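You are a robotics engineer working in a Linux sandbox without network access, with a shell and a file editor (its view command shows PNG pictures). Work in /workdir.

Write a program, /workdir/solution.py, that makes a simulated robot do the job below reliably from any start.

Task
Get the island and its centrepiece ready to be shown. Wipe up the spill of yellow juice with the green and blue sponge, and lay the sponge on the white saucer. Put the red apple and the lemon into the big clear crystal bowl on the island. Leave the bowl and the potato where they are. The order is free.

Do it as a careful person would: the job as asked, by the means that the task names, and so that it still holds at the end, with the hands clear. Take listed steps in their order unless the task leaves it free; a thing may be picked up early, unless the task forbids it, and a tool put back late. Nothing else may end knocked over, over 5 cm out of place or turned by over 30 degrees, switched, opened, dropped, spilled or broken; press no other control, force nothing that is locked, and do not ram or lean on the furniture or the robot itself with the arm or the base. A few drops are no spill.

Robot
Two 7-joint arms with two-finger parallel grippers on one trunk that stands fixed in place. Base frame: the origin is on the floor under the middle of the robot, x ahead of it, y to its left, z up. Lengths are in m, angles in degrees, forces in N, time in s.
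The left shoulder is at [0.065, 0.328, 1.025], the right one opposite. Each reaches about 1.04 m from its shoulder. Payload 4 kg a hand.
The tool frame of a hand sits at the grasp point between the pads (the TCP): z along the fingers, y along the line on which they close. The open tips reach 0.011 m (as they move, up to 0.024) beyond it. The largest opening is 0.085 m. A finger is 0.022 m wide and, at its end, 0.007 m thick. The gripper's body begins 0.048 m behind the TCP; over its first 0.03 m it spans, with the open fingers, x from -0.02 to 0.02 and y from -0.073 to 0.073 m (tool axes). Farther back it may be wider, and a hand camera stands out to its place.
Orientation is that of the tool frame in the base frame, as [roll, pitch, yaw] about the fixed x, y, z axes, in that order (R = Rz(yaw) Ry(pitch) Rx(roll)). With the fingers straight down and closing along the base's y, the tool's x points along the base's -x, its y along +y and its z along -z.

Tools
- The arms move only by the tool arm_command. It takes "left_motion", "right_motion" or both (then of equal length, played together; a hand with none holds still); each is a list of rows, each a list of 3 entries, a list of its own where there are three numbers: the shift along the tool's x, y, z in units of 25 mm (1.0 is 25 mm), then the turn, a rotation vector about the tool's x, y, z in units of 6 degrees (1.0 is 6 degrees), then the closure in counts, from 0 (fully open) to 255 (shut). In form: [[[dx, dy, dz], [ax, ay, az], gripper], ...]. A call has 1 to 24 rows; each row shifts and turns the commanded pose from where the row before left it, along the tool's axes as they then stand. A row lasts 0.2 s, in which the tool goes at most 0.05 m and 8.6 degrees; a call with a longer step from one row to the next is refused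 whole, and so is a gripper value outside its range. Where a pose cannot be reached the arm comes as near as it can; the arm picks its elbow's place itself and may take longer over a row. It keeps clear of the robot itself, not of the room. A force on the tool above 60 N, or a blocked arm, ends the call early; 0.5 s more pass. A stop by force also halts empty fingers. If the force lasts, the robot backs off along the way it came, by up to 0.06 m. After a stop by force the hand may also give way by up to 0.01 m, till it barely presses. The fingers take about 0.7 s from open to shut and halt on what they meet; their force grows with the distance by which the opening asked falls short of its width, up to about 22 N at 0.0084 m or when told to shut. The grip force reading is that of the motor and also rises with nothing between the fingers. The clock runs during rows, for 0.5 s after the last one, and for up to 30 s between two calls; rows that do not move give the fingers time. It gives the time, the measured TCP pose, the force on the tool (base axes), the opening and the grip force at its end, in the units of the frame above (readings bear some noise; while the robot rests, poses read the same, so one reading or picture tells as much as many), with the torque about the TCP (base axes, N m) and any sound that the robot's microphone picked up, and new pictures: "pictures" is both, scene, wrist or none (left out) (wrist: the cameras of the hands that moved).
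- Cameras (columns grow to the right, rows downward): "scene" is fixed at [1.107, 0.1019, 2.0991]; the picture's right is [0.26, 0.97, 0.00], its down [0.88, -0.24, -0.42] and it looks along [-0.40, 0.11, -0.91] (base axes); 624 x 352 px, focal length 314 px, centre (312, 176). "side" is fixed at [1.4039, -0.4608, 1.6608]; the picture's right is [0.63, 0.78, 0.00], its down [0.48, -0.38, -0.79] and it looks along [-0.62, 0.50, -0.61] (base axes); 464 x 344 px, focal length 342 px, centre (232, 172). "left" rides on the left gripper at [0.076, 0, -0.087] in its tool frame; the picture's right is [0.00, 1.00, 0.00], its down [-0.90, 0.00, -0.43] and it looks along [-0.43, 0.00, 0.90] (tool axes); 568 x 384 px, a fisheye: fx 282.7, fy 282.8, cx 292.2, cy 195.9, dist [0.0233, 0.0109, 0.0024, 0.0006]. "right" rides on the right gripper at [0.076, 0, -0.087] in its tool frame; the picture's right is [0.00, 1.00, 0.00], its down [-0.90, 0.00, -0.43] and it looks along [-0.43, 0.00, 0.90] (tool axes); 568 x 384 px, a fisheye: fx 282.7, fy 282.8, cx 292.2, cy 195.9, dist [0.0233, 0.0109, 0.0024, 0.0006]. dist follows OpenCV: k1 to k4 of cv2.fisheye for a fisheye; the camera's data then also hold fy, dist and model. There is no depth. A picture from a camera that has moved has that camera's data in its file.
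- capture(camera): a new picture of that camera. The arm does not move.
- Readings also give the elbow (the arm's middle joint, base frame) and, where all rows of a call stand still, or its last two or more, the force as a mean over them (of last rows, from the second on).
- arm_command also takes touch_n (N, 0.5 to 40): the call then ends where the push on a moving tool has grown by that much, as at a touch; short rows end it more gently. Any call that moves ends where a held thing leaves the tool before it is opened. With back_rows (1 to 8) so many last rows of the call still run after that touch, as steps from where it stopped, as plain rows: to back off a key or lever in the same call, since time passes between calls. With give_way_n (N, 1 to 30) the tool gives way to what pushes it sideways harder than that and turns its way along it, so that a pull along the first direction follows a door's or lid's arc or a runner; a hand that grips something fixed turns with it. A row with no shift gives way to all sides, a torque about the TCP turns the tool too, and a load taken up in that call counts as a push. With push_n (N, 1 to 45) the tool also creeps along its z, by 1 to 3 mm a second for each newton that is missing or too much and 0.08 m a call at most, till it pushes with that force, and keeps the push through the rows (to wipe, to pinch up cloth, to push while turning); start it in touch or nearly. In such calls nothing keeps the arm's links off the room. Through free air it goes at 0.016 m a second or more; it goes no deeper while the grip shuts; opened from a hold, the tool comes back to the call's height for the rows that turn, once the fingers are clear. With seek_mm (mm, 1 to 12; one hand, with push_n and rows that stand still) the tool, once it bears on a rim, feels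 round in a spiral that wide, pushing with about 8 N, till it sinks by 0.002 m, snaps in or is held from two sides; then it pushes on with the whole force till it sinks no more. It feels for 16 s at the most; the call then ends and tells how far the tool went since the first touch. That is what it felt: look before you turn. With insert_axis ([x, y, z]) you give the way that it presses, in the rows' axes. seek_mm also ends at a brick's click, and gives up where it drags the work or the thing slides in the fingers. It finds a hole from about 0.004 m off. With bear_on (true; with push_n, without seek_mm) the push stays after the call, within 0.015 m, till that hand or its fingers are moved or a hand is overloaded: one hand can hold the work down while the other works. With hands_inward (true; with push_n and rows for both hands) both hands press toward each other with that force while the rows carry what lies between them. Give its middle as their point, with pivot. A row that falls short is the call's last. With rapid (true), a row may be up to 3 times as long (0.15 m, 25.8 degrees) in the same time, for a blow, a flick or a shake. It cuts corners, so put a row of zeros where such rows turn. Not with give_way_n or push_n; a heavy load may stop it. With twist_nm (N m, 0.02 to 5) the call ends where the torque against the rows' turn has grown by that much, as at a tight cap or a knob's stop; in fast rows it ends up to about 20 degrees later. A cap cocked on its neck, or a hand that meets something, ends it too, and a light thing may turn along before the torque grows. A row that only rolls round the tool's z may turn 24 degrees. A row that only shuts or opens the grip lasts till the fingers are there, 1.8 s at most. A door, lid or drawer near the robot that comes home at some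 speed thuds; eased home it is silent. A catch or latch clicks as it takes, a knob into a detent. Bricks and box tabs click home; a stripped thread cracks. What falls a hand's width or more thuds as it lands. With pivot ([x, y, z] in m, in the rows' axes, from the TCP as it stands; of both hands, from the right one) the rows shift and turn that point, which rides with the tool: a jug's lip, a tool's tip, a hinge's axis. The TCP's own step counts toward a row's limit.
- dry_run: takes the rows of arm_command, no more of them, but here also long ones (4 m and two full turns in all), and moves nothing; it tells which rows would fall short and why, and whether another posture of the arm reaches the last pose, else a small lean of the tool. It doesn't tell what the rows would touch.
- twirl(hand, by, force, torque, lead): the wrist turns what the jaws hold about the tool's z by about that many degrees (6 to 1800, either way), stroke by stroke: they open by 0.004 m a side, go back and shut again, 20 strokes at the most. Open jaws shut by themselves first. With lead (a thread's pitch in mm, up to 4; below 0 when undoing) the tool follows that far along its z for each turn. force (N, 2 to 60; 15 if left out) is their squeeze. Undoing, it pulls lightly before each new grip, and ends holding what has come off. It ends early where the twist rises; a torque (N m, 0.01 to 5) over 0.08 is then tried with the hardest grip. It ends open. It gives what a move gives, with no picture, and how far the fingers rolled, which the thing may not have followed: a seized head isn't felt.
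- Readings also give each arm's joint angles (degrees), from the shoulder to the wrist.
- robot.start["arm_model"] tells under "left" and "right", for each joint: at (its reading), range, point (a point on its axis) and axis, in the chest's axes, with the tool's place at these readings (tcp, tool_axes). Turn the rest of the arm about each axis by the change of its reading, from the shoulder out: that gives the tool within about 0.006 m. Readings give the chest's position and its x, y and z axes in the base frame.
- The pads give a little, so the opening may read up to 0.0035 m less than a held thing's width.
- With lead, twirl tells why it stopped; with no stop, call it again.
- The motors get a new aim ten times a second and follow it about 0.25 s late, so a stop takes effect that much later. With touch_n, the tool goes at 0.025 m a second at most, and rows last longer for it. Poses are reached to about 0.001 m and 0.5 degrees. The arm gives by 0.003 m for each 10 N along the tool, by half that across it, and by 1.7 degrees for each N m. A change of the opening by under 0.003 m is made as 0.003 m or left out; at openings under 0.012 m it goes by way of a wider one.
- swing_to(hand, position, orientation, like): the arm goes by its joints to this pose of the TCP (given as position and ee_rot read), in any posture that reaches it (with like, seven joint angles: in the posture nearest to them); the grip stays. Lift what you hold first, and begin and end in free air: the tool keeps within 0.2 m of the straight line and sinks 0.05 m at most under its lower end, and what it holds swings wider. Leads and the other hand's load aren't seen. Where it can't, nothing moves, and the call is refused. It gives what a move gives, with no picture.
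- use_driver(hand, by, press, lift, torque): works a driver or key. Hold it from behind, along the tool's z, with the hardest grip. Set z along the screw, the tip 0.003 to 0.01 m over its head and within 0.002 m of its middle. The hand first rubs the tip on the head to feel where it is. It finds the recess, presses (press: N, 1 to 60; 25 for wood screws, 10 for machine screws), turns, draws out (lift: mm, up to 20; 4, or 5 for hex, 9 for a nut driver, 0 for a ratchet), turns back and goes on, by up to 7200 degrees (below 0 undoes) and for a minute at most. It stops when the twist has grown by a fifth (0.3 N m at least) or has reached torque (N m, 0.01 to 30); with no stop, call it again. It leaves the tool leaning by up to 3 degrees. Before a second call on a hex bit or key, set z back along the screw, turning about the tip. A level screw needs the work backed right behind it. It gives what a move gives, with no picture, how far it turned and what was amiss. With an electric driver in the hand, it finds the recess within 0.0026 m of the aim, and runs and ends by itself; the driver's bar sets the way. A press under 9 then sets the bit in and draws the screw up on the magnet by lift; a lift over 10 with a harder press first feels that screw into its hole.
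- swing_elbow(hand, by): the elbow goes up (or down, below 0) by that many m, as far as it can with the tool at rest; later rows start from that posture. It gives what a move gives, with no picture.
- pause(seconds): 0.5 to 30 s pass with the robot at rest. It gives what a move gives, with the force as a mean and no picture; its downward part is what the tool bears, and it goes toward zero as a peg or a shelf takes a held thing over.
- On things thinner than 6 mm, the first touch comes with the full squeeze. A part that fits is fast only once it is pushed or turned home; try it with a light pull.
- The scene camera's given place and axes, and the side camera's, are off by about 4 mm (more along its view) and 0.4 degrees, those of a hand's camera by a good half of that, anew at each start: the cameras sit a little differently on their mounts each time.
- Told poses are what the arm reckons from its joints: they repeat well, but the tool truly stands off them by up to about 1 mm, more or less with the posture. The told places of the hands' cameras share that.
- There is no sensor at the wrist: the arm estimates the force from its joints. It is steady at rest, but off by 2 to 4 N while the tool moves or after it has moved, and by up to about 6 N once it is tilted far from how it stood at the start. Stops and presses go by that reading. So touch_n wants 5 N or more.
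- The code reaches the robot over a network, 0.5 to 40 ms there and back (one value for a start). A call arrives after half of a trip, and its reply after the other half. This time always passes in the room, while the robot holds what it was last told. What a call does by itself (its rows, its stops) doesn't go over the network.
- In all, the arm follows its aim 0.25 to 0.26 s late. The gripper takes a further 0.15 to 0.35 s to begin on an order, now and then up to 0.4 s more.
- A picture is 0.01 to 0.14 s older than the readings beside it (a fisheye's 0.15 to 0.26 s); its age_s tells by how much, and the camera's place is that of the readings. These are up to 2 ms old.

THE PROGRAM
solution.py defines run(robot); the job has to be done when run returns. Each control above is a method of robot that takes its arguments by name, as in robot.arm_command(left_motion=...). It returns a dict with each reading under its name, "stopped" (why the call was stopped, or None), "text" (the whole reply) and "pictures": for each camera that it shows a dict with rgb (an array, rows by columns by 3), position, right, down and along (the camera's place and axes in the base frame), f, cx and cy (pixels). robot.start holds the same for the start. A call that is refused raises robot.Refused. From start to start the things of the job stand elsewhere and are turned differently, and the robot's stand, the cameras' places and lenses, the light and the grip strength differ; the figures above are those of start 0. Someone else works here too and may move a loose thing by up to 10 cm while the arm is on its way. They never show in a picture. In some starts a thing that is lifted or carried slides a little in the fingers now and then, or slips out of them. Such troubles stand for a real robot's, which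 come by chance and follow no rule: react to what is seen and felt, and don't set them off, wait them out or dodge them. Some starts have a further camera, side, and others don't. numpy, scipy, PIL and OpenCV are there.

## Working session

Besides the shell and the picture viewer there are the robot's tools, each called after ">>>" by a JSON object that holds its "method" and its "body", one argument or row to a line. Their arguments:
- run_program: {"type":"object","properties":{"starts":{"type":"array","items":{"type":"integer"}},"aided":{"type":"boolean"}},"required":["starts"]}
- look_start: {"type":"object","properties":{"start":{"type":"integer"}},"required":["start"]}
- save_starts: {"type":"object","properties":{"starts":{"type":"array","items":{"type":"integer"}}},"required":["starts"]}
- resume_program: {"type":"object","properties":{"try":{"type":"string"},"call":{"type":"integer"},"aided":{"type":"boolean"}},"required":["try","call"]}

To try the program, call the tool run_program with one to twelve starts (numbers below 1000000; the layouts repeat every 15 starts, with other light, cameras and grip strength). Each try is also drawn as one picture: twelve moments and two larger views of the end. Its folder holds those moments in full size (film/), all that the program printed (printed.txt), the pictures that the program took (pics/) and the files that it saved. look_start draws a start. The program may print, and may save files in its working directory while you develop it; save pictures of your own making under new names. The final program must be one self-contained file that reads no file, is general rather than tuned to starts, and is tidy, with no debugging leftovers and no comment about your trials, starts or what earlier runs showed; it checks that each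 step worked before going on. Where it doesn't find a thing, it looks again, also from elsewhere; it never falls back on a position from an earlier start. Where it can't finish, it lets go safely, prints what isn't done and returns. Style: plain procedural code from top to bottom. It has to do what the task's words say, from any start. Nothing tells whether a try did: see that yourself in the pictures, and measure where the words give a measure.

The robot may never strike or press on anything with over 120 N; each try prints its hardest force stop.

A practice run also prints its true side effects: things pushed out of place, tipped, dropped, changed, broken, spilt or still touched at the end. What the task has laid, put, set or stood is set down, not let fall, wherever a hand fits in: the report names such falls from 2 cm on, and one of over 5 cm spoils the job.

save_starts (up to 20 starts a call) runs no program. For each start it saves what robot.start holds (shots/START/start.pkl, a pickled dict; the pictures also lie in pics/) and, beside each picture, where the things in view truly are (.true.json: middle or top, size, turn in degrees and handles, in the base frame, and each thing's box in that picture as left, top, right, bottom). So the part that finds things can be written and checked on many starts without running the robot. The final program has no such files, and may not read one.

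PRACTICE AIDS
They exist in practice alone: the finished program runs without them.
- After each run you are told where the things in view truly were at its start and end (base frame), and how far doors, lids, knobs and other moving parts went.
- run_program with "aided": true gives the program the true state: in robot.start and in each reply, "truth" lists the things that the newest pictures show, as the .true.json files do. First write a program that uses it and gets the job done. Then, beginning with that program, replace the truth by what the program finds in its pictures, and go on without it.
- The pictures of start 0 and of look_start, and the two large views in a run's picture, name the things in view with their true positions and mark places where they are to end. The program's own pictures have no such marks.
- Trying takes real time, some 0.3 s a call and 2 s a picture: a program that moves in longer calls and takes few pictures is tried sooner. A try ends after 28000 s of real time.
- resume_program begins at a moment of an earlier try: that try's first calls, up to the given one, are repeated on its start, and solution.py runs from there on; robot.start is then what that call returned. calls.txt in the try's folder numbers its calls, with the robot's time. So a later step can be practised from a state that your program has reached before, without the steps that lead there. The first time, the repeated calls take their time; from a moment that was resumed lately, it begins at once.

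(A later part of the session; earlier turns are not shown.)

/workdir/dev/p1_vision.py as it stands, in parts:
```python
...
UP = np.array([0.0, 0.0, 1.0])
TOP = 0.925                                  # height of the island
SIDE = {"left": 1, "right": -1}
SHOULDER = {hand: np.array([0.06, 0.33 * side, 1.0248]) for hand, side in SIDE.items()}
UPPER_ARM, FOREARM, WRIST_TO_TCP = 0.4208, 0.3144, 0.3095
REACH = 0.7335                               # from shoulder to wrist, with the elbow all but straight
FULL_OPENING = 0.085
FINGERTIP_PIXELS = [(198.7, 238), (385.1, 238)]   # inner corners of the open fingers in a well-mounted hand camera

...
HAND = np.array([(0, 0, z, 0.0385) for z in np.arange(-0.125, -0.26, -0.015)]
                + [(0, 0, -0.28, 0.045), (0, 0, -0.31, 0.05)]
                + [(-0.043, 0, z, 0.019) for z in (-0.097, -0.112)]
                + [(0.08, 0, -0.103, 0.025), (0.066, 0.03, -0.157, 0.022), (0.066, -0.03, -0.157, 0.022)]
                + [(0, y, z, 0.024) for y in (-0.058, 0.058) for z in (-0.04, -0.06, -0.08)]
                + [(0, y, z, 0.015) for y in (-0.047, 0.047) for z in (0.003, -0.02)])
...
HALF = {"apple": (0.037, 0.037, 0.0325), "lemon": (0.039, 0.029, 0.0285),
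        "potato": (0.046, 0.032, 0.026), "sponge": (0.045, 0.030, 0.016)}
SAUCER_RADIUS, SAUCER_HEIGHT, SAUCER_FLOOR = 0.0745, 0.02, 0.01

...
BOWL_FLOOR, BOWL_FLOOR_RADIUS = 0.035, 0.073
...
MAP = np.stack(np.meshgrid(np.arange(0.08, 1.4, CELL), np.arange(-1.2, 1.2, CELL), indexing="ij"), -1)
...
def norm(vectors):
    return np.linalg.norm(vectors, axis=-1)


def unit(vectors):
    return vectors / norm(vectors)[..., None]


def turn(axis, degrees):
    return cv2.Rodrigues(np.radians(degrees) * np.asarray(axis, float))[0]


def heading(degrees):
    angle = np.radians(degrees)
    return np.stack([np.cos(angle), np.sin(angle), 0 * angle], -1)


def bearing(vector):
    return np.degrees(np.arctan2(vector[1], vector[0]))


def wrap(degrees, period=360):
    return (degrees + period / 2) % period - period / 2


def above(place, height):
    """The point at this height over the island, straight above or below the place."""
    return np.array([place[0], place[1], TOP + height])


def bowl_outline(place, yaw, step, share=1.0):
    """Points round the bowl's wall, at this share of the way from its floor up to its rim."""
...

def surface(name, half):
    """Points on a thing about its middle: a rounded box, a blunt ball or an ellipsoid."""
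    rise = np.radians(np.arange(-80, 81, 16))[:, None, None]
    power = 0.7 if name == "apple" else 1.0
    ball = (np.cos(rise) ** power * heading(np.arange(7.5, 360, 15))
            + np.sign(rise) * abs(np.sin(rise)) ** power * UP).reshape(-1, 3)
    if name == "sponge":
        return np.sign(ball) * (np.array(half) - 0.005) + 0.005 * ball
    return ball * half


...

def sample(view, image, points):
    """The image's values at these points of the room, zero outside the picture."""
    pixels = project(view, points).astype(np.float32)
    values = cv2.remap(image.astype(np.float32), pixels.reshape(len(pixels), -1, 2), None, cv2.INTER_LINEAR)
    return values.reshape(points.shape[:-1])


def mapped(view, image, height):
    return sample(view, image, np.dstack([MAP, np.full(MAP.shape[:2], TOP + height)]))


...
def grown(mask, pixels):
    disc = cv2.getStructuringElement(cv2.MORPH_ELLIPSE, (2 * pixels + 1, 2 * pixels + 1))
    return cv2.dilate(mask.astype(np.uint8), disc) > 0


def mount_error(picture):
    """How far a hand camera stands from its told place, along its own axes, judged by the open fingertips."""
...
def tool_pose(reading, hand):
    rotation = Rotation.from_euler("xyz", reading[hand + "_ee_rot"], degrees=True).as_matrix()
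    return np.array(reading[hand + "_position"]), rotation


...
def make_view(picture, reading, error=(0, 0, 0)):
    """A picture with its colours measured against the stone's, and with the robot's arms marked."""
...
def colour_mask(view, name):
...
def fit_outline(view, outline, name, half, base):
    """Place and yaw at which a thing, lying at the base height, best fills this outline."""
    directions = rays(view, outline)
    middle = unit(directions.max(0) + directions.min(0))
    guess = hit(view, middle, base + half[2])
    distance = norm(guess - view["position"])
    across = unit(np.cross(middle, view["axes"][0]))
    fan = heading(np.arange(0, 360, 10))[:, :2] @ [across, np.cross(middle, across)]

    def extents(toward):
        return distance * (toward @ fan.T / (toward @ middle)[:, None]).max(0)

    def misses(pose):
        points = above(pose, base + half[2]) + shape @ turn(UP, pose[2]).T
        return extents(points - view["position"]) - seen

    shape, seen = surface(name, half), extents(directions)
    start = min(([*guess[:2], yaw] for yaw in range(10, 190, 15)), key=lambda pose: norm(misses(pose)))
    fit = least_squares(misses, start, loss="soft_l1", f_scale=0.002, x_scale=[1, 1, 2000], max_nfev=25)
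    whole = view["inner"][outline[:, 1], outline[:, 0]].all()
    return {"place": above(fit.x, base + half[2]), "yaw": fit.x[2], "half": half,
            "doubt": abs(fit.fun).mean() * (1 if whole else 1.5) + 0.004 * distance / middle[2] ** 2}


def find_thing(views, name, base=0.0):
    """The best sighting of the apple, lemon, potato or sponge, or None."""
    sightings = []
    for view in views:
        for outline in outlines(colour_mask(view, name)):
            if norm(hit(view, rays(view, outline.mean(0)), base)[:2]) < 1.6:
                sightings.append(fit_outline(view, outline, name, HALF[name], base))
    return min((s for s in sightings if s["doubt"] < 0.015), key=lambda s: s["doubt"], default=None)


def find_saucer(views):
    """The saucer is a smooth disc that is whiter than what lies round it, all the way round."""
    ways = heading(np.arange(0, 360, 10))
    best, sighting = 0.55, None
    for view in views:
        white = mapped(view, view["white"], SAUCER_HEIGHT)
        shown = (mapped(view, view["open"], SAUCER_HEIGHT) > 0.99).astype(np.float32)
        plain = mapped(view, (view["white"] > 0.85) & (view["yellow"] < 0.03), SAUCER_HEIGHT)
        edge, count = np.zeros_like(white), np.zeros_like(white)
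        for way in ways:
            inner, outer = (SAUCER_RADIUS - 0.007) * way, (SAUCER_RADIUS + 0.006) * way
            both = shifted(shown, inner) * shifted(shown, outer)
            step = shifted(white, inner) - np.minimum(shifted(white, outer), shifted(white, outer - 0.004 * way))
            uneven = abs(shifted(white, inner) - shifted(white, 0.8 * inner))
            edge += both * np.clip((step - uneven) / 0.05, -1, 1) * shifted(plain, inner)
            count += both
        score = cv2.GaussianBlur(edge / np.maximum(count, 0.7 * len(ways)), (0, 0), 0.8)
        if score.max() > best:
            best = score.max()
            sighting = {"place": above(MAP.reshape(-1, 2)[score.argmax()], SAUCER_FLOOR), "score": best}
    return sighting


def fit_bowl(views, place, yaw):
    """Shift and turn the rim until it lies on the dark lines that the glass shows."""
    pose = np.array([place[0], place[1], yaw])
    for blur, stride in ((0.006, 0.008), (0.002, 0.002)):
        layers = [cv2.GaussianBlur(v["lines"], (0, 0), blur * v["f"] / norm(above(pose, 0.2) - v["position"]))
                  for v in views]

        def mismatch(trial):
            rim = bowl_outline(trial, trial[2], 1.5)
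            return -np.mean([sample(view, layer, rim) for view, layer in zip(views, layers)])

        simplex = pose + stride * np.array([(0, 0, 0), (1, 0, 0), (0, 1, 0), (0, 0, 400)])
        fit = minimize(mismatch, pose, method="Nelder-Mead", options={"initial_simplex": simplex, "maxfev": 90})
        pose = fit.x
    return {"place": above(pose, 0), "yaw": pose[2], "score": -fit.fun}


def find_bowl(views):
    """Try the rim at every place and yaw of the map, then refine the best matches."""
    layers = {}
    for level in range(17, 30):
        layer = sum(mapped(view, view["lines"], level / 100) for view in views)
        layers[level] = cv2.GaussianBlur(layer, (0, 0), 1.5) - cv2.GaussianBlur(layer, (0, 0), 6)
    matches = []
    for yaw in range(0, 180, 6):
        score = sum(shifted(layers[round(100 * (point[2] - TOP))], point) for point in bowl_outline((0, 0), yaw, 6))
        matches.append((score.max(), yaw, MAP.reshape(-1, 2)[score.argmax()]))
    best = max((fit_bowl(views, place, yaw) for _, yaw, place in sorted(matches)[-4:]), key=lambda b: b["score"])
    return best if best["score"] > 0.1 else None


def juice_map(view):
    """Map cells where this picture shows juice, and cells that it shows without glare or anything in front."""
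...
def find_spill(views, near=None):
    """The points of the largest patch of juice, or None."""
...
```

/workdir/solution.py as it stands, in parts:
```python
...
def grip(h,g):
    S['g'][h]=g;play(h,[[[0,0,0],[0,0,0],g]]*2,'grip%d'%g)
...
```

```bash
cd /workdir/dev; cp p1_vision.py p1_old.py; python - <<'E'
s=open('p1_vision.py').read()
s=s.replace('''FINGERTIP_PIXELS =''','''PARKED_JOINTS = [-80, 9, 0, 77, 0, 94, 0]    # elbow up, and every joint far from its limits
TRAVEL_HEIGHT = 0.125                        # of the TCP over the island: clears all but the bowl
FINGERTIP_PIXELS =''',1)
s=s.replace('''SAUCER_RADIUS, SAUCER_HEIGHT''','''GRIP_FORCE = {"apple": 13, "lemon": 7, "sponge": 7}
SAUCER_RADIUS, SAUCER_HEIGHT''',1)
s=s.replace('''def surface(name, half):''','''def bowl_wall(bowl, step):
    shares = np.linspace(0, 1, 80 // step)
    return np.vstack([bowl_outline(bowl["place"], bowl["yaw"], step, share) for share in shares])


def surface(name, half):''',1)
s=s.replace('''def sample(view, image, points):''','''def view_doubt(view, place):
    """About how far this camera may misplace what it sees there."""
    toward = place - view["position"]
    return 0.004 * norm(toward) / unit(toward)[2] ** 2


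def sample(view, image, points):''',1)
s=s.replace('''(1 if whole else 1.5) + 0.004 * distance / middle[2] ** 2}''','''(1 if whole else 1.5) + view_doubt(view, guess)}''',1)
s=s.replace('s["doubt"] < 0.015','s["doubt"] < 0.02')
s=s.replace('''        shown = (mapped(view, view["open"], SAUCER_HEIGHT) > 0.99).astype(np.float32)
''','''        shown = view["open"] & ~grown(colour_mask(view, "sponge"), 8 if "dist" in view else 1)
        shown = (mapped(view, shown, SAUCER_HEIGHT) > 0.99).astype(np.float32)
''',1)
s=s.replace('''            sighting = {"place": above(MAP.reshape(-1, 2)[score.argmax()], SAUCER_FLOOR), "score": best}
''','''            place = above(MAP.reshape(-1, 2)[score.argmax()], SAUCER_FLOOR)
            sighting = {"place": place, "score": best, "doubt": 0.002 + view_doubt(view, place)}
''',1)
s=s.replace('''    pose = np.array([place[0], place[1], yaw])
    for blur, stride in ((0.006, 0.008), (0.002, 0.002)):
''','''    pose = np.array([place[0], place[1], yaw])
    for blur, stride in ((0.006, 0.008), (0.002, 0.002)):
''',1)
s=s.replace('''        simplex = pose + stride''','''        nudges = itertools.product(range(-3, 4), range(-3, 4), [0])
        pose = min((pose + stride * np.array(nudge) for nudge in nudges), key=mismatch)
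        simplex = pose + stride''',1)
s=s.replace('''    return {"place": above(pose, 0), "yaw": pose[2], "score": -fit.fun}
''','''    return {"place": above(pose, 0), "yaw": pose[2], "score": -fit.fun,
            "doubt": 0.002 + min(view_doubt(view, above(pose, 0)) for view in views)}
''',1)
s=s.replace('best["score"] > 0.1 else','best["score"] > 0.22 else')
open('p1_vision.py','w').write(s)
E
cat > p2_motion.py <<'E'


# ---------------------------------------------------------------- poses and reach
# A pose is (x, y, z, yaw, lean, tilt). With no lean or tilt the fingers point down and the hand's
# camera stands out toward the yaw. Tilt swings the fingertips that way, lean swings them sideways.

def attitude(pose):
    return turn(UP, pose[3]) @ turn((1, 0, 0), pose[4]) @ turn((0, -1, 0), pose[5]) * (1, -1, -1)


def outward(hand, place):
    return bearing(place[:2] - SHOULDER[hand][:2])


def distance_out(hand, place):
    return norm(place[:2] - SHOULDER[hand][:2])


def make_pose(hand, place, yaw, lean=0.0, tilt=0.0):
    """A pose whose yaw is counted so that the wrist is not wound up."""
    ahead = outward(hand, place)
    return np.r_[place, ahead + wrap(yaw - ahead), lean, tilt]


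def pose_round(hand, direction, distance, height, tilt=0.0):
    """The pose at this direction and distance from the shoulder, facing away from it."""
    return np.r_[above(SHOULDER[hand] + distance * heading(direction), height), direction, 0.0, tilt]


def current_pose(job, hand):
    place, rotation = tool_pose(job["reading"], hand)
    yaw, lean, pitch = Rotation.from_matrix(rotation * (1, -1, -1)).as_euler("ZXY", degrees=True)
    return make_pose(hand, place, yaw, lean, -pitch)


def moved(pose, shift):
    return np.r_[pose[:3] + shift, pose[3:]]


def shoulder_to_wrist(hand, pose):
    return pose[:3] - WRIST_TO_TCP * attitude(pose)[:, 2] - SHOULDER[hand]


def reachable(hand, pose):
    """Whether the arm gets there with its elbow up, its wrist not overbent and clear of the trunk."""
    arm = shoulder_to_wrist(hand, pose)
    length, way = norm(arm), unit(arm)
    if not 0.26 < length <= REACH or norm(arm[:2]) < 0.1 or norm((SHOULDER[hand] + arm)[:2]) < 0.15:
        return False
    along = (UPPER_ARM ** 2 - FOREARM ** 2 + length ** 2) / (2 * length)
    elbow = along * way + np.sqrt(UPPER_ARM ** 2 - along ** 2) * unit(UP - way * way[2])
    return unit(arm - elbow) @ attitude(pose)[:, 2] > np.cos(np.radians(113))


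def pulled_in(hand, pose):
    """The pose, drawn toward the shoulder until the arm reaches it."""
    while not reachable(hand, pose) and norm(shoulder_to_wrist(hand, pose)[:2]) > 0.3:
        pose = moved(pose, -0.003 * heading(bearing(shoulder_to_wrist(hand, pose))))
    return pose


def raised(hand, pose, by):
    """A pose this much higher; a tilted hand also stands back a little."""
    way = UP - attitude(pose)[:, 2]
    return pulled_in(hand, moved(pose, by * way / way[2]))


def obstacles(job, but=()):
    """A search tree of points on all the things that stand on the island, but the named ones."""
    clouds = [np.zeros((1, 3))]
    for name, thing in job["things"].items():
        if name in but:
            continue
        if name == "bowl":
            clouds.append(bowl_wall(thing, 5))
        elif name == "saucer":
            clouds += [above(thing["place"], SAUCER_HEIGHT) + share * SAUCER_RADIUS * heading(np.arange(0, 360, 10))
                       for share in (0.3, 0.65, 1)]
        else:
            clouds.append(thing["place"] + surface(name, thing["half"]) @ turn(UP, thing["yaw"]).T)
    return cKDTree(np.vstack(clouds))


def gaps(tree, pose, balls=HAND):
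    """How far each ball of the hand keeps from the tree's points."""
    return tree.query(pose[:3] + balls[:, :3] @ attitude(pose).T)[0] - balls[:, 3]


def crowding(tree, poses, balls=HAND):
    """A cost that is nil while these poses keep well clear, and steep once they touch something."""
    least = min(gaps(tree, pose, balls).min() for pose in poses)
    return 60 * max(0, 0.025 - least) + 1500 * max(0, 0.004 - least)


# ---------------------------------------------------------------- moving

def move(job, hand, poses, stride=0.03, **options):
    """Go straight from pose to pose. Tells whether the hand got to the last one."""
    path = [current_pose(job, hand)]
    for pose in poses:
        change = pose - path[-1]
        steps = int(max(norm(change[:3]) / stride, abs(change[3:]).sum() / 8)) + 1
        path.extend(np.linspace(path[-1], pose, steps + 1)[1:])
    rows = []
    for start, end in zip(path, path[1:] + path[-1:]):
        shift = (end - start)[:3] @ attitude(start)
        twist = Rotation.from_matrix(attitude(start).T @ attitude(end)).as_rotvec(degrees=True)
        rows.append([(shift / 0.025).tolist(), (twist / 6).tolist(), job["closure"][hand]])
    for first in range(0, len(rows), 24):
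        job["reading"] = job["robot"].arm_command(**{hand + "_motion": rows[first:first + 24]}, **options)
        if job["reading"]["stopped"]:
            return False
    miss = current_pose(job, hand) - path[-1]
    return norm(miss[:3]) < 0.01 and abs(wrap(miss[3:])).max() < 5


def set_opening(job, hand, opening):
    job["closure"][hand] = int(np.clip(round(255 * (1 - opening / FULL_OPENING)), 0, 255))
    rows = [[[0, 0, 0], [0, 0, 0], job["closure"][hand]]] * 2
    job["reading"] = job["robot"].arm_command(**{hand + "_motion": rows})


def route(job, hand, goal):
    """Poses that rise, swing round the shoulder short of the bowl, and come down on the goal."""
    ends = [current_pose(job, hand), goal]
    ends = [moved(pose, max(0, TOP + TRAVEL_HEIGHT - pose[2]) * UP) for pose in ends]
    directions = [outward(hand, pose) for pose in ends]
    distances = [distance_out(hand, pose) for pose in ends]
    if "bowl" in job["things"]:
        bowl = job["things"]["bowl"]["place"]
        if min(directions) - 20 < outward(hand, bowl) < max(directions) + 20:
            distances = np.minimum(distances, distance_out(hand, bowl) - 0.3)
    steps = int(abs(directions[1] - directions[0]) / 12) + 2
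    arc = np.linspace(*ends, steps)
    arc[:, :2] = (SHOULDER[hand] + np.linspace(*distances, steps)[:, None]
                  * heading(np.linspace(*directions, steps)))[:, :2]
    return [pulled_in(hand, pose) for pose in (ends[0], *arc, ends[1])] + [goal]


def parking_pose(hand):
    return pose_round(hand, 80 * SIDE[hand], 0.38, 0.225)


def unwind(job, hand):
    """Swing to the parking pose in the posture that leaves the joints the most room."""
    pose = parking_pose(hand)
    orientation = Rotation.from_matrix(attitude(pose)).as_euler("xyz", degrees=True)
    try:
        job["reading"] = job["robot"].swing_to(hand=hand, position=pose[:3].tolist(),
                                               orientation=orientation.tolist(), like=PARKED_JOINTS)
    except job["robot"].Refused as refusal:
        print(f"The {hand} arm keeps its posture: {refusal}")


def park(job, hand):
    """Take the arm out to the side, away from the cameras' view and from the other arm."""
    if norm(current_pose(job, hand)[:3] - parking_pose(hand)[:3]) > 0.02:
        move(job, hand, route(job, hand, parking_pose(hand)), 0.045)
        if abs(np.array(job["reading"][hand + "_joint angles"]) - PARKED_JOINTS).max() > 60:
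            unwind(job, hand)


def travel(job, hand, goal):
    for other in SIDE:
        if other != hand:
            park(job, other)
    return move(job, hand, route(job, hand, goal), 0.03 if job["held"] else 0.04)
E
cat > p3_task.py <<'E'


# ---------------------------------------------------------------- keeping track of things

def look(job, camera):
    picture = job["robot"].capture(camera=camera)["pictures"][camera]
    return make_view(picture, job["reading"], job["mount"].get(camera, (0, 0, 0)))


def support(job, place):
    """The height of what a thing at this place lies on: the bowl's floor, the saucer or the island."""
    for name, radius, height in (("bowl", 0.085, BOWL_FLOOR), ("saucer", SAUCER_RADIUS, SAUCER_FLOOR)):
        if name in job["things"] and norm(job["things"][name]["place"][:2] - place[:2]) < radius:
            return height
    return 0.0


def sight(job, views, name):
    if name == "bowl":
        return find_bowl(views)
    if name == "saucer":
        return find_saucer(views)
    for base in (BOWL_FLOOR, SAUCER_FLOOR, 0.0):
        sighting = find_thing(views, name, base)
        if sighting and support(job, sighting["place"]) >= base:
            return dict(sighting, base=base)
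    return None


def observe(job, views, names):
    """Note where the views show these things, if that is news or surer. Gives the names of those seen."""
    seen = set()
    for name in names:
        new, old = sight(job, views, name), job["things"].get(name)
        if new:
            seen.add(name)
            if (not old or new["doubt"] < 1.3 * old["doubt"]
                    or norm(new["place"][:2] - old["place"][:2]) > 5 * new["doubt"]):
                job["things"][name] = new
    return seen


def survey(job):
    """Look over the island with the arms out of the way, then search by hand for whatever is missing."""
    names = ("bowl", "saucer", "lemon", "apple", "sponge", "potato")
    for hand in SIDE:
        park(job, hand)
    views = [look(job, camera) for camera in job["fixed cameras"]]
    seen = observe(job, views, names)
    job["spill"] = job["spill"] or find_spill(views)
    for hand, (direction, tilt) in itertools.product(SIDE, ((45, 30), (0, 30), (-45, 30), (-45, 0), (20, 0))):
        if job["spill"] and all(name in seen or name == "potato" or is_done(job, name) for name in names):
            break
        travel(job, hand, pose_round(hand, direction * SIDE[hand], 0.3 + tilt / 150, 0.28, tilt))
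        views = [look(job, hand)]
        seen |= observe(job, views, [name for name in names if name not in seen])
        job["spill"] = job["spill"] or find_spill(views)


def is_done(job, name):
    things = job["things"]
    if name in ("sponge", "saucer"):
        return ("sponge" in things and "saucer" in things
                and norm(things["sponge"]["place"][:2] - things["saucer"]["place"][:2]) < 0.025)
    return name in ("lemon", "apple") and name in things and things[name]["base"] == BOWL_FLOOR


# ---------------------------------------------------------------- picking up and setting down

def nearer_hand(place):
    return min(SIDE, key=lambda hand: distance_out(hand, place))


def shortfall(job, name, hand, tilt):
    """A cost for taking the thing so that it could not be brought where it is needed without a new grip."""
    if name != "sponge":
        return 0 if hand == nearer_hand(job["things"]["bowl"]["place"]) else 8
    needs = [(job["things"]["saucer"]["place"], 0.0, 6), (job["things"]["saucer"]["place"], 0.03, 1)]
    if job["spill"] and not job["wiped"]:
        needs += [(job["spill"]["place"], beyond, 12) for beyond in (-0.07, 0.08)]
    return sum(cost for place, beyond, cost in needs if not reachable(
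        hand, pose_round(hand, outward(hand, place), distance_out(hand, place) + beyond, 0.045, tilt)))


def grasp_pose(hand, name, thing, yaw, lean, tilt):
    pose = make_pose(hand, thing["place"], yaw, lean, tilt)
    downward = abs(attitude(pose)[2])
    if name == "sponge":
        return moved(pose, (thing["half"][2] - 0.021 + downward @ (0.011, 0.03, 0.021)) * UP)
    return moved(pose, -0.002 * attitude(pose)[:, 2])


def choose_grasp(job, name, hands):
    """The hand and pose that best take the thing across its width, or None."""
    thing, tree, choices = job["things"][name], obstacles(job, [name]), []
    skews = range(-90, 90, 15) if name == "apple" else (-15, 0, 15)
    for hand, tilt in itertools.product(hands, range(0, 70, 5 if name == "sponge" else 15)):
        cost = shortfall(job, name, hand, tilt) + tilt / 50
        here = current_pose(job, hand)
        for skew, flip, lean in itertools.product(skews, (0, 180), (-12, 0, 12)):
            pose = grasp_pose(hand, name, thing, thing["yaw"] + flip + skew, lean, tilt)
            wound = abs(pose[3] - outward(hand, pose))
            if wound < 135 and reachable(hand, pose):
                awkward = (wound / 100) ** 2 + abs(lean) / 5 + (name != "apple") * abs(skew) / 8
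                change = abs(pose - here)[3:].sum() / 100 if len(hands) == 1 else 0
                choices.append((cost + awkward + change + crowding(tree, [pose]), hand, pose))
    return min(choices, key=lambda choice: choice[0])[1:] if choices else None


def reach_round(job, name, hand):
    """Bring the open fingers round the thing, looking afresh at each height on the way down."""
    heights = [0.05, 0.0]
    for _ in range(7):
        view = look(job, hand)
        observe(job, [view], [other for other in HALF if other != name and not is_done(job, other)])
        thing, earlier = sight(job, [view], name), job["things"][name]
        if not thing:
            return False
        job["things"][name] = thing
        drift = norm(thing["place"][:2] - earlier["place"][:2])
        if not heights and drift < 0.012:
            return True
        choice = choose_grasp(job, name, [hand])
        if not choice or thing["base"] == BOWL_FLOOR:
            return False
        pose = choice[1]
        if not heights or drift > 0.02 or abs(pose - current_pose(job, hand))[3:].max() > 20:
            heights = [0.05, 0.0]
            if not travel(job, hand, raised(hand, pose, 0.1)):
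                return False
        elif not move(job, hand, [raised(hand, pose, heights.pop(0))], 0.015, touch_n=7):
            heights = [0.05, 0.0]
            move(job, hand, [raised(hand, pose, 0.1)])
    return False


def still_holding(job):
    """Whether the thing is still between the fingers; if not, it is no longer counted as held."""
    held, reading = job["held"], job["reading"]
    if held and reading[held["hand"] + "_grasp_force"] < 1.5:
        job["held"] = None
    return job["held"] is not None


def close_on(job, name, hand):
    """Close in small steps until the grip is firm, so that nothing gets crushed."""
    thing, pose = job["things"][name], current_pose(job, hand)
    width = 2 * thing["half"][1]
    for opening in np.arange(width - (0.01 if name == "sponge" else 0.002), width - 0.026, -0.0034):
        set_opening(job, hand, opening)
        if job["reading"][hand + "_grasp_force"] >= GRIP_FORCE[name]:
            break
    points = (thing["place"] - pose[:3] + surface(name, thing["half"]) @ turn(UP, thing["yaw"]).T) @ attitude(pose)
    job["held"] = {"name": name, "hand": hand, "tilt": pose[5], "middle": points.mean(0) * (1, 0, 1),
                   "balls": np.vstack([HAND, np.c_[points, np.zeros(len(points))][::5]])}
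    return still_holding(job)


def pick_up(job, name):
    choice = choose_grasp(job, name, list(SIDE))
    if not choice:
        return False
    hand, pose = choice
    if job["closure"][hand]:
        set_opening(job, hand, FULL_OPENING)
    if not (travel(job, hand, raised(hand, pose, 0.1)) and reach_round(job, name, hand)):
        return False
    if not close_on(job, name, hand):
        set_opening(job, hand, FULL_OPENING)
    move(job, hand, [raised(hand, current_pose(job, hand), 0.06)], 0.015)
    return still_holding(job)


def holding_pose(held, place, height, yaw):
    """The pose that holds the thing level over this place, with its underside at this height."""
    pose = make_pose(held["hand"], above(place, height + HALF[held["name"]][2]), yaw, 0.0, held["tilt"])
    return moved(pose, -attitude(pose) @ held["middle"])


def laying_pose(job, place, height, yaw):
    """A clear pose within reach for laying the held thing there, as near to this yaw as may be, or None."""
    held = job["held"]
    tree = obstacles(job, [held["name"], "saucer"] if height else [held["name"]])
    choices = []
    for swing in range(-90, 91, 15):
        pose = holding_pose(held, place, height, outward(held["hand"], place) + swing)
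        if reachable(held["hand"], pose):
            choices.append((abs(wrap(pose[3] - yaw, 180)) / 90 + crowding(tree, [pose], held["balls"]), pose))
    return min(choices, key=lambda choice: choice[0])[1] if choices else None


def let_go(job):
    held, job["held"] = job["held"], None
    set_opening(job, held["hand"], 2 * HALF[held["name"]][1] + 0.011)


def set_down(job, pose):
    """Lower the held thing to this pose or until it touches, let go, draw back and see where it lies."""
    hand, name = job["held"]["hand"], job["held"]["name"]
    move(job, hand, [raised(hand, pose, 0.015), pose], 0.004, touch_n=5)
    let_go(job)
    move(job, hand, [raised(hand, pose, 0.12)], 0.015)
    return name in observe(job, [look(job, hand)], ("saucer", name))


def set_aside(job):
    """Lay the held thing on a free spot, where the hand that is to finish with it can take it well."""
    hand, name, things = job["held"]["hand"], job["held"]["name"], job["things"]
    taker = nearer_hand(things["saucer" if name == "sponge" else "bowl"]["place"])
    places = [thing["place"] for thing in things.values()]
    tree, choices = obstacles(job, [name]), []
    for (one, other), share in itertools.product(itertools.combinations(places, 2), np.linspace(0, 1, 9)):
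        spot = above(one + share * (other - one), 0.02)
        in_juice = job["spill"] and not job["wiped"] and norm(spot - job["spill"]["place"]) < 0.14
        pose = None if in_juice else laying_pose(job, spot, 0.0, outward(taker, spot))
        if pose is not None:
            cost = abs(distance_out(taker, spot) - 0.58) + 10 * max(0, 0.1 - tree.query(spot)[0])
            choices.append((cost, pose))
    pose = min(choices, key=lambda choice: choice[0])[1]
    travel(job, hand, raised(hand, pose, 0.04))
    set_down(job, pose)


# ---------------------------------------------------------------- the bowl

def lowest_pose(job, glass, least_gap):
    """The lowest pose in the bowl that is within reach and keeps the hand off the glass, or None."""
    held, bowl = job["held"], job["things"]["bowl"]["place"]
    others = [job["things"][name]["place"] for name in ("lemon", "apple") if is_done(job, name)]
    ahead = outward(held["hand"], bowl)
    scale = np.array([0.1, 0.1, 0.1, 30, 30, 30])

    def pose_of(trial):
        return np.r_[bowl, ahead, 0, 50] + scale * trial[:6]

    def slack(trial):
        pose = pose_of(trial)
        fruit = pose[:3] + attitude(pose) @ held["middle"]
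        return 10 * np.r_[gaps(glass, pose) - 0.1 * trial[6], REACH - norm(shoulder_to_wrist(held["hand"], pose)),
                          glass.query(fruit)[0] - 0.033, fruit[2] - TOP - BOWL_FLOOR - 0.035,
                          [norm(fruit - other) - 0.062 for other in others]]

    def cost(trial):
        return trial[2] - trial[6] + 0.002 * trial[:6] @ trial[:6]

    bounds = [(-0.6, 0.6)] * 2 + [(0.6, 2.5), (-1.5, 1.5), (-1.5, 1.5), (-1.2, 0.8), (10 * least_gap, 0.13)]
    fits = [minimize(cost, [0, 0, 1.7, -0.5 * lean, lean, 0.2, 0.1], method="SLSQP", bounds=bounds,
                     constraints={"type": "ineq", "fun": slack}, options={"maxiter": 60})
            for lean in np.linspace(-0.9, 0.9, 7)]
    fits = [fit for fit in fits if slack(fit.x).min() > -0.005]
    return pose_of(min(fits, key=lambda fit: fit.fun).x) if fits else None


def way_out(hand, glass, lowest):
    """Poses along the straight line out of the bowl that keeps farthest from the glass."""
    ways = []
    for slope, swing in itertools.product((0.2, 0.3, 0.4, 0.5), range(-45, 46, 15)):
        direction = UP - slope * heading(outward(hand, lowest) + swing)
        way = [moved(lowest, rise * direction) for rise in np.linspace(0, TOP + 0.31 - lowest[2], 12)]
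        for pose in way[1:]:
            while norm(shoulder_to_wrist(hand, pose)) > REACH and pose[5] < 85:
                pose[5] += 0.25
        ways.append((sum(np.exp(-gaps(glass, pose).min() / 0.004) for pose in way), way))
    return min(ways, key=lambda way: way[0])[1]


def refit_bowl(job, views):
    bowl = fit_bowl(views, job["things"]["bowl"]["place"], job["things"]["bowl"]["yaw"])
    if bowl["score"] > 0.06:
        job["things"]["bowl"] = bowl
    return bowl["score"] > 0.06


def put_in_bowl(job):
    """Carry the held fruit in over the bowl's near side, set it down inside and see that it stays."""
    hand, name, bowl = job["held"]["hand"], job["held"]["name"], job["things"]["bowl"]["place"]
    if hand != nearer_hand(bowl):
        return False
    before = pose_round(hand, outward(hand, bowl), distance_out(hand, bowl) - 0.27, 0.31, 55)
    if not (travel(job, hand, before) and still_holding(job)):
        return False
    views = [look(job, hand)]
    least_gap = 0.005
    for _ in range(4):
        if not refit_bowl(job, views[-2:]):
            break
        glass = cKDTree(bowl_wall(job["things"]["bowl"], 1))
        lowest = lowest_pose(job, glass, least_gap)
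        if lowest is None:
            break
        way = way_out(hand, glass, lowest)
        if not (move(job, hand, way[-1:], 0.02) and still_holding(job)):
            break
        if len(views) > 1:
            move(job, hand, way[::-1], 0.012, touch_n=6)
            height = current_pose(job, hand)[2]
            if still_holding(job) and height < lowest[2] + 0.025:
                let_go(job)
            move(job, hand, [pose for pose in way[:-1] if pose[2] > height] + way[-1:], 0.015)
            least_gap += 0.003
        views.append(look(job, hand))
        if not still_holding(job):
            observe(job, views[-1:], ("lemon", "apple"))
            break
    move(job, hand, [before])
    return is_done(job, name)


# ---------------------------------------------------------------- the spill and the saucer

def look_down_on(job, place):
    """A picture of this place from the hand that holds the sponge, taken past the sponge's front."""
    hand = job["held"]["hand"]
    tilt = max(job["held"]["tilt"], 15)
    pose = make_pose(hand, above(place, 0), outward(hand, place), 0.0, tilt)
    pose = moved(pose, -attitude(pose) @ (0.05 - tilt / 2000, 0, 0.17))
    travel(job, hand, pulled_in(hand, moved(pose, max(0, TOP + TRAVEL_HEIGHT - pose[2]) * UP)))
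    return look(job, hand)


def wiping_poses(job, points, press):
    """Overlapping lanes to and fro over the points, turned to keep clear of other things, or None."""
    held, middle = job["held"], points.mean(0)
    tree, choices = obstacles(job, ["sponge"]), []
    for swing, overrun in itertools.product(range(-90, 91, 15), (0.012, -0.02)):
        yaw = outward(held["hand"], middle) + swing
        axes = turn(UP, yaw)[:2, :2]
        low, high = ((points - middle) @ axes).min(0), ((points - middle) @ axes).max(0)
        length, width = np.maximum((high - low) / 2 + (overrun, overrun / 3 - 0.014), (0.02, 0.008))
        lanes = np.linspace(-width, width, int(2 * width / 0.03) + 2)
        spots = [((-1) ** index * end, lane) for index, lane in enumerate(lanes) for end in (length, -length)]
        poses = [holding_pose(held, middle + axes @ ((low + high) / 2 + spot), -press, yaw) for spot in spots]
        if all(reachable(held["hand"], pose) for pose in poses):
            choices.append((abs(swing) / 90 - 30 * overrun + crowding(tree, poses, held["balls"]), poses))
    return min(choices, key=lambda choice: choice[0])[1] if choices else None


def wipe(job):
    """Wipe with the held sponge, and again where juice is left, until none shows."""
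    hand, spill = job["held"]["hand"], job["spill"]
    view = look_down_on(job, spill["place"])
    spill = job["spill"] = find_spill([view], spill["place"]) or spill
    points = spill["points"]
    for press in (0.003, 0.004, 0.005, 0.006):
        poses = wiping_poses(job, points, press) if still_holding(job) else None
        if not (poses and travel(job, hand, raised(hand, poses[0], 0.025)) and still_holding(job)):
            return False
        move(job, hand, poses[:1], 0.005)
        move(job, hand, poses[1:], 0.015)
        move(job, hand, [raised(hand, current_pose(job, hand), 0.03)], 0.015)
        wet, shown = juice_map(look_down_on(job, spill["place"]))
        off = norm(MAP - spill["place"][:2])
        points = MAP[ndimage.binary_opening(wet) & (off < 0.09)]
        if not len(points):
            job["wiped"] = shown[off < 0.05].mean() > 0.8
            break
    return still_holding(job)


def lay_on_saucer(job):
    hand = job["held"]["hand"]
    if shortfall(dict(job, wiped=True), "sponge", hand, job["held"]["tilt"]) > 1:
        return False
    seen = observe(job, [look_down_on(job, job["things"]["saucer"]["place"])], ["saucer"])
    for _ in range(3):
        place = job["things"]["saucer"]["place"]
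        pose = laying_pose(job, place, SAUCER_FLOOR, outward(hand, place)) if seen and still_holding(job) else None
        if pose is None or not (travel(job, hand, raised(hand, pose, 0.07)) and still_holding(job)):
            return False
        observe(job, [look(job, hand)], ["saucer"])
        if norm(job["things"]["saucer"]["place"] - place) < 0.01:
            return set_down(job, pose) and is_done(job, "sponge")
    return False


# ---------------------------------------------------------------- the job

def needs_wiping(job):
    return job["spill"] is not None and not job["wiped"]


def waiting(job):
    """The things that still have to be handled, and that have been found together with their goal."""
    goals = {"lemon": "bowl", "apple": "bowl", "sponge": "saucer"}
    return [name for name, goal in goals.items() if {name, goal} <= set(job["things"]) and job["tries"][name] < 6
            and (not is_done(job, name) or name == "sponge" and needs_wiping(job))]


def handle(job, name):
    if not pick_up(job, name):
        return False
    if name != "sponge":
        return put_in_bowl(job)
    return (not needs_wiping(job) or wipe(job)) and lay_on_saucer(job)


def run(robot):
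    pictures = robot.start["pictures"]
    job = {"robot": robot, "reading": robot.start, "closure": dict.fromkeys(SIDE, 0), "held": None,
           "fixed cameras": [camera for camera in pictures if camera not in SIDE],
           "mount": {hand: mount_error(pictures[hand]) for hand in SIDE},
           "things": {}, "spill": None, "wiped": False, "tries": dict.fromkeys(GRIP_FORCE, 0)}
    for hand in SIDE:
        unwind(job, hand)
    survey(job)
    while waiting(job):
        name = waiting(job)[0]
        job["tries"][name] += 1
        try:
            worked = handle(job, name)
        except robot.Refused as refusal:
            print(f"A move with the {name} was refused: {refusal}")
            worked = False
        if still_holding(job):
            set_aside(job)
        if not worked or not waiting(job):
            survey(job)
    for hand in SIDE:
        park(job, hand)

    goals = {"the lemon is not in the bowl": is_done(job, "lemon"),
             "the apple is not in the bowl": is_done(job, "apple"),
             "the juice is not wiped up": job["wiped"],
             "the sponge is not on the saucer": is_done(job, "sponge")}
    undone = [words for words, reached in goals.items() if not reached]
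    print("Not done: " + "; ".join(undone) + "." if undone else "The island is ready.")
E
cat > dbg.py <<'E'


# ================= development only
import json as _json, time as _time
_LOG = open("calls.jsonl", "w")
def _f(v):
    if isinstance(v, np.ndarray): return np.round(v, 4).tolist() if v.size < 9 else "arr%s" % (v.shape,)
    if isinstance(v, dict): return "job" if "robot" in v else "view" if "rgb" in v else {k: _f(x) for k, x in v.items() if k != "half"}
    if isinstance(v, (list, tuple)): return [_f(x) for x in v[:3]]
    if isinstance(v, (float, np.floating)): return round(float(v), 4)
    if isinstance(v, np.bool_): return bool(v)
    return "tree" if isinstance(v, cKDTree) else v
class _Proxy:
    def __init__(s, r): s.r = r; s.start = r.start; s.Refused = r.Refused; s.n = 0
    def __getattr__(s, name):
        def call(**k):
            o = getattr(s.r, name)(**k); s.n += 1
            h = k.get("hand") or next((x for x in SIDE if x + "_motion" in k), None)
            _LOG.write(_json.dumps({"n": s.n, "call": name, **{a: b for a, b in o.items() if a.startswith(("left_", "right_"))}}, default=lambda a: a.tolist()) + "\n"); _LOG.flush()
            if h:
                rows = k.get(h + "_motion", [])
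                print("  #%d %s %s n%d g%s %s t%.1f" % (s.n, name[:5], h[0], len(rows), rows[-1][2] if rows else "", "T" if "touch_n" in k else "", o["time_s"]), _f(current_pose({"reading": o}, h).round(3)[:3]), _f(current_pose({"reading": o}, h).round(0)[3:]), "F", o[h + "_contact_force"], "w", o[h + "_gripper_width"], o[h + "_grasp_force"], "q", [round(a) for a in o[h + "_joint angles"]], "STOP " + o["stopped"][:150] if o["stopped"] else "")
            else:
                t = o.get("truth")
                t = t.get("things", t) if isinstance(t, dict) else t
                print("  #%d %s %s" % (s.n, name, k.get("camera")), {x["name"][:3]: x.get("centre") for x in t} if t else "")
            return o
        return call
def _wrap(name):
    fn = globals()[name]
    def inner(*a, **k):
        t = _time.process_time(); r = fn(*a, **k)
        if not (name == "sight" and r is None and a[2] in HALF and "dist" in a[1][0]):
            print(("    " if name in ("sight", "fit_bowl") else "") + name, [x for x in a if isinstance(x, str)], "->", _f(r), "(%.1fs)" % (_time.process_time() - t))
        return r
    globals()[name] = inner
for _n in "sight find_spill choose_grasp reach_round close_on pick_up set_down set_aside lowest_pose refit_bowl put_in_bowl wiping_poses wipe lay_on_saucer survey handle".split(): _wrap(_n)
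_refit = refit_bowl
def refit_bowl(job, views):
    r = _refit(job, views); print("    bowl now", _f(job["things"]["bowl"])); return r
_run = run
def run(robot):
    print("cameras", list(robot.start["pictures"])); _run(_Proxy(robot))
E
cat > build.sh <<'E'
cd /workdir/dev; cat p1_vision.py p2_motion.py p3_task.py > sol.py; if [ "$1" = final ]; then cp sol.py ../solution.py; else cat sol.py dbg.py > ../solution.py; fi; python -c "import sol"; wc -l sol.py
E
sh build.sh
```

```text
970 sol.py
```

>>> {"method": "run_program", "body": {
  "starts": [3],
  "aided": true
}}

```text
start 3: the program ran to its end; ended at 448 s after 219 calls; force stops 0; side effects: none; picture: runs/008_start3/film.png
truly, at the start (base frame, m): sponge middle [0.501, -0.518, 0.941]; saucer middle [0.325, -0.739, 0.935], turned -162.0 degrees; apple middle [0.267, -0.195, 0.958], turned -64.0 degrees; crystal bowl middle [0.95, -0.37, 1.07], turned 169.0 degrees; lemon middle [0.574, -0.046, 0.953], turned -138.0 degrees; potato middle [0.563, -0.64, 0.951], turned -180.0 degrees
truly, at the end (base frame, m): sponge middle [0.324, -0.737, 0.952]; saucer middle [0.325, -0.739, 0.935], turned -162.0 degrees; apple middle [0.965, -0.333, 0.994], turned -158.0 degrees; crystal bowl middle [0.95, -0.37, 1.07], turned 169.0 degrees; lemon middle [0.988, -0.395, 0.99], turned -173.0 degrees
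348 8.1 q [-58, 25, 0, 76, 0, 80, 0] 
  #212 capture right {'spo': [0.323, -0.737, 1.011], 'sau': [0.325, -0.739, 0.935], 'app': [0.965, -0.333, 0.994], 'cry': [0.95, -0.37, 1.07], 'lem': [0.988, -0.395, 0.99], 'pot': [0.563, -0.64, 0.951]}
    sight ['saucer'] -> None (0.5s)
  #213 arm_c r n19 g146 T t440.4 [0.324, -0.739, 0.972] [-57.0, 0.0, 0.0] F [-1.3, 0.3, 0.6] w 0.0348 9.1 q [-57, 27, 0, 84, 0, 68, 0] STOP stopped in row 19 (right hand): the force on the tool changed by as much as was asked; the commanded pose now lies on the row's line, as far along as 
  #214 arm_c r n2 g42  t441.9 [0.324, -0.739, 0.971] [-57.0, 0.0, 0.0] F [-1.0, -0.8, -1.2] w 0.0708 0.0 q [-57, 28, 0, 85, 0, 68, 0] 
  #215 arm_c r n9 g42  t444.3 [0.323, -0.739, 1.087] [-57.0, 0.0, 0.0] F [-1.1, 0.4, -0.7] w 0.0708 0.1 q [-57, 24, 1, 68, 0, 87, 1] 
  #216 capture right {'spo': [0.324, -0.737, 0.952], 'sau': [0.325, -0.739, 0.935], 'app': [0.965, -0.333, 0.994], 'cry': [0.95, -0.37, 1.07], 'lem': [0.988, -0.395, 0.99], 'pot': [0.563, -0.64, 0.951]}
    sight ['saucer'] -> {'place': [0.324, -0.744, 0.935], 'score': 0.5843, 'doubt': 0.0031} (0.5s)
    sight ['sponge'] -> {'place': [0.3229, -0.7382, 0.951], 'yaw': 121.9772, 'doubt': 0.0037, 'base': 0.01} (0.0s)
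set_down [] -> True (0.6s)
lay_on_saucer [] -> True (1.7s)
handle ['sponge'] -> True (2.8s)
  #217 arm_c r n11 g42  t447.5 [0.126, -0.704, 1.15] [-80.0, -0.0, -0.0] F [-0.4, -2.5, -1.8] w 0.0708 0.1 q [-71, 9, 12, 78, -2, 94, 2] 
  #218 capture scene {'spo': [0.324, -0.737, 0.952], 'sau': [0.325, -0.739, 0.935], 'app': [0.965, -0.333, 0.994], 'cry': [0.95, -0.37, 1.07], 'lem': [0.988, -0.395, 0.99]}
  #219 capture side {'spo': [0.324, -0.737, 0.952], 'sau': [0.325, -0.739, 0.935], 'app': [0.965, -0.333, 0.994], 'cry': [0.95, -0.37, 1.07], 'lem': [0.988, -0.395, 0.99]}
    sight ['bowl'] -> {'place': [0.9508, -0.3767, 0.925], 'yaw': 168.8836, 'score': 0.472, 'doubt': 0.0073} (2.8s)
    sight ['saucer'] -> None (0.8s)
    sight ['lemon'] -> {'place': [0.9885, -0.4034, 0.9885], 'yaw': 13.8102, 'doubt': 0.0067, 'base': 0.035} (0.0s)
    sight ['apple'] -> {'place': [0.9663, -0.3413, 0.9925], 'yaw': 162.2291, 'doubt': 0.008, 'base': 0.035} (0.0s)
    sight ['sponge'] -> {'place': [0.322, -0.7475, 0.951], 'yaw': 120.2697, 'doubt': 0.0123, 'base': 0.01} (0.1s)
    sight ['potato'] -> {'place': [0.5644, -0.6464, 0.951], 'yaw': 184.8791, 'doubt': 0.0097, 'base': 0.0} (0.1s)
survey [] -> None (4.0s)
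Not done: the juice is not wiped up.
```

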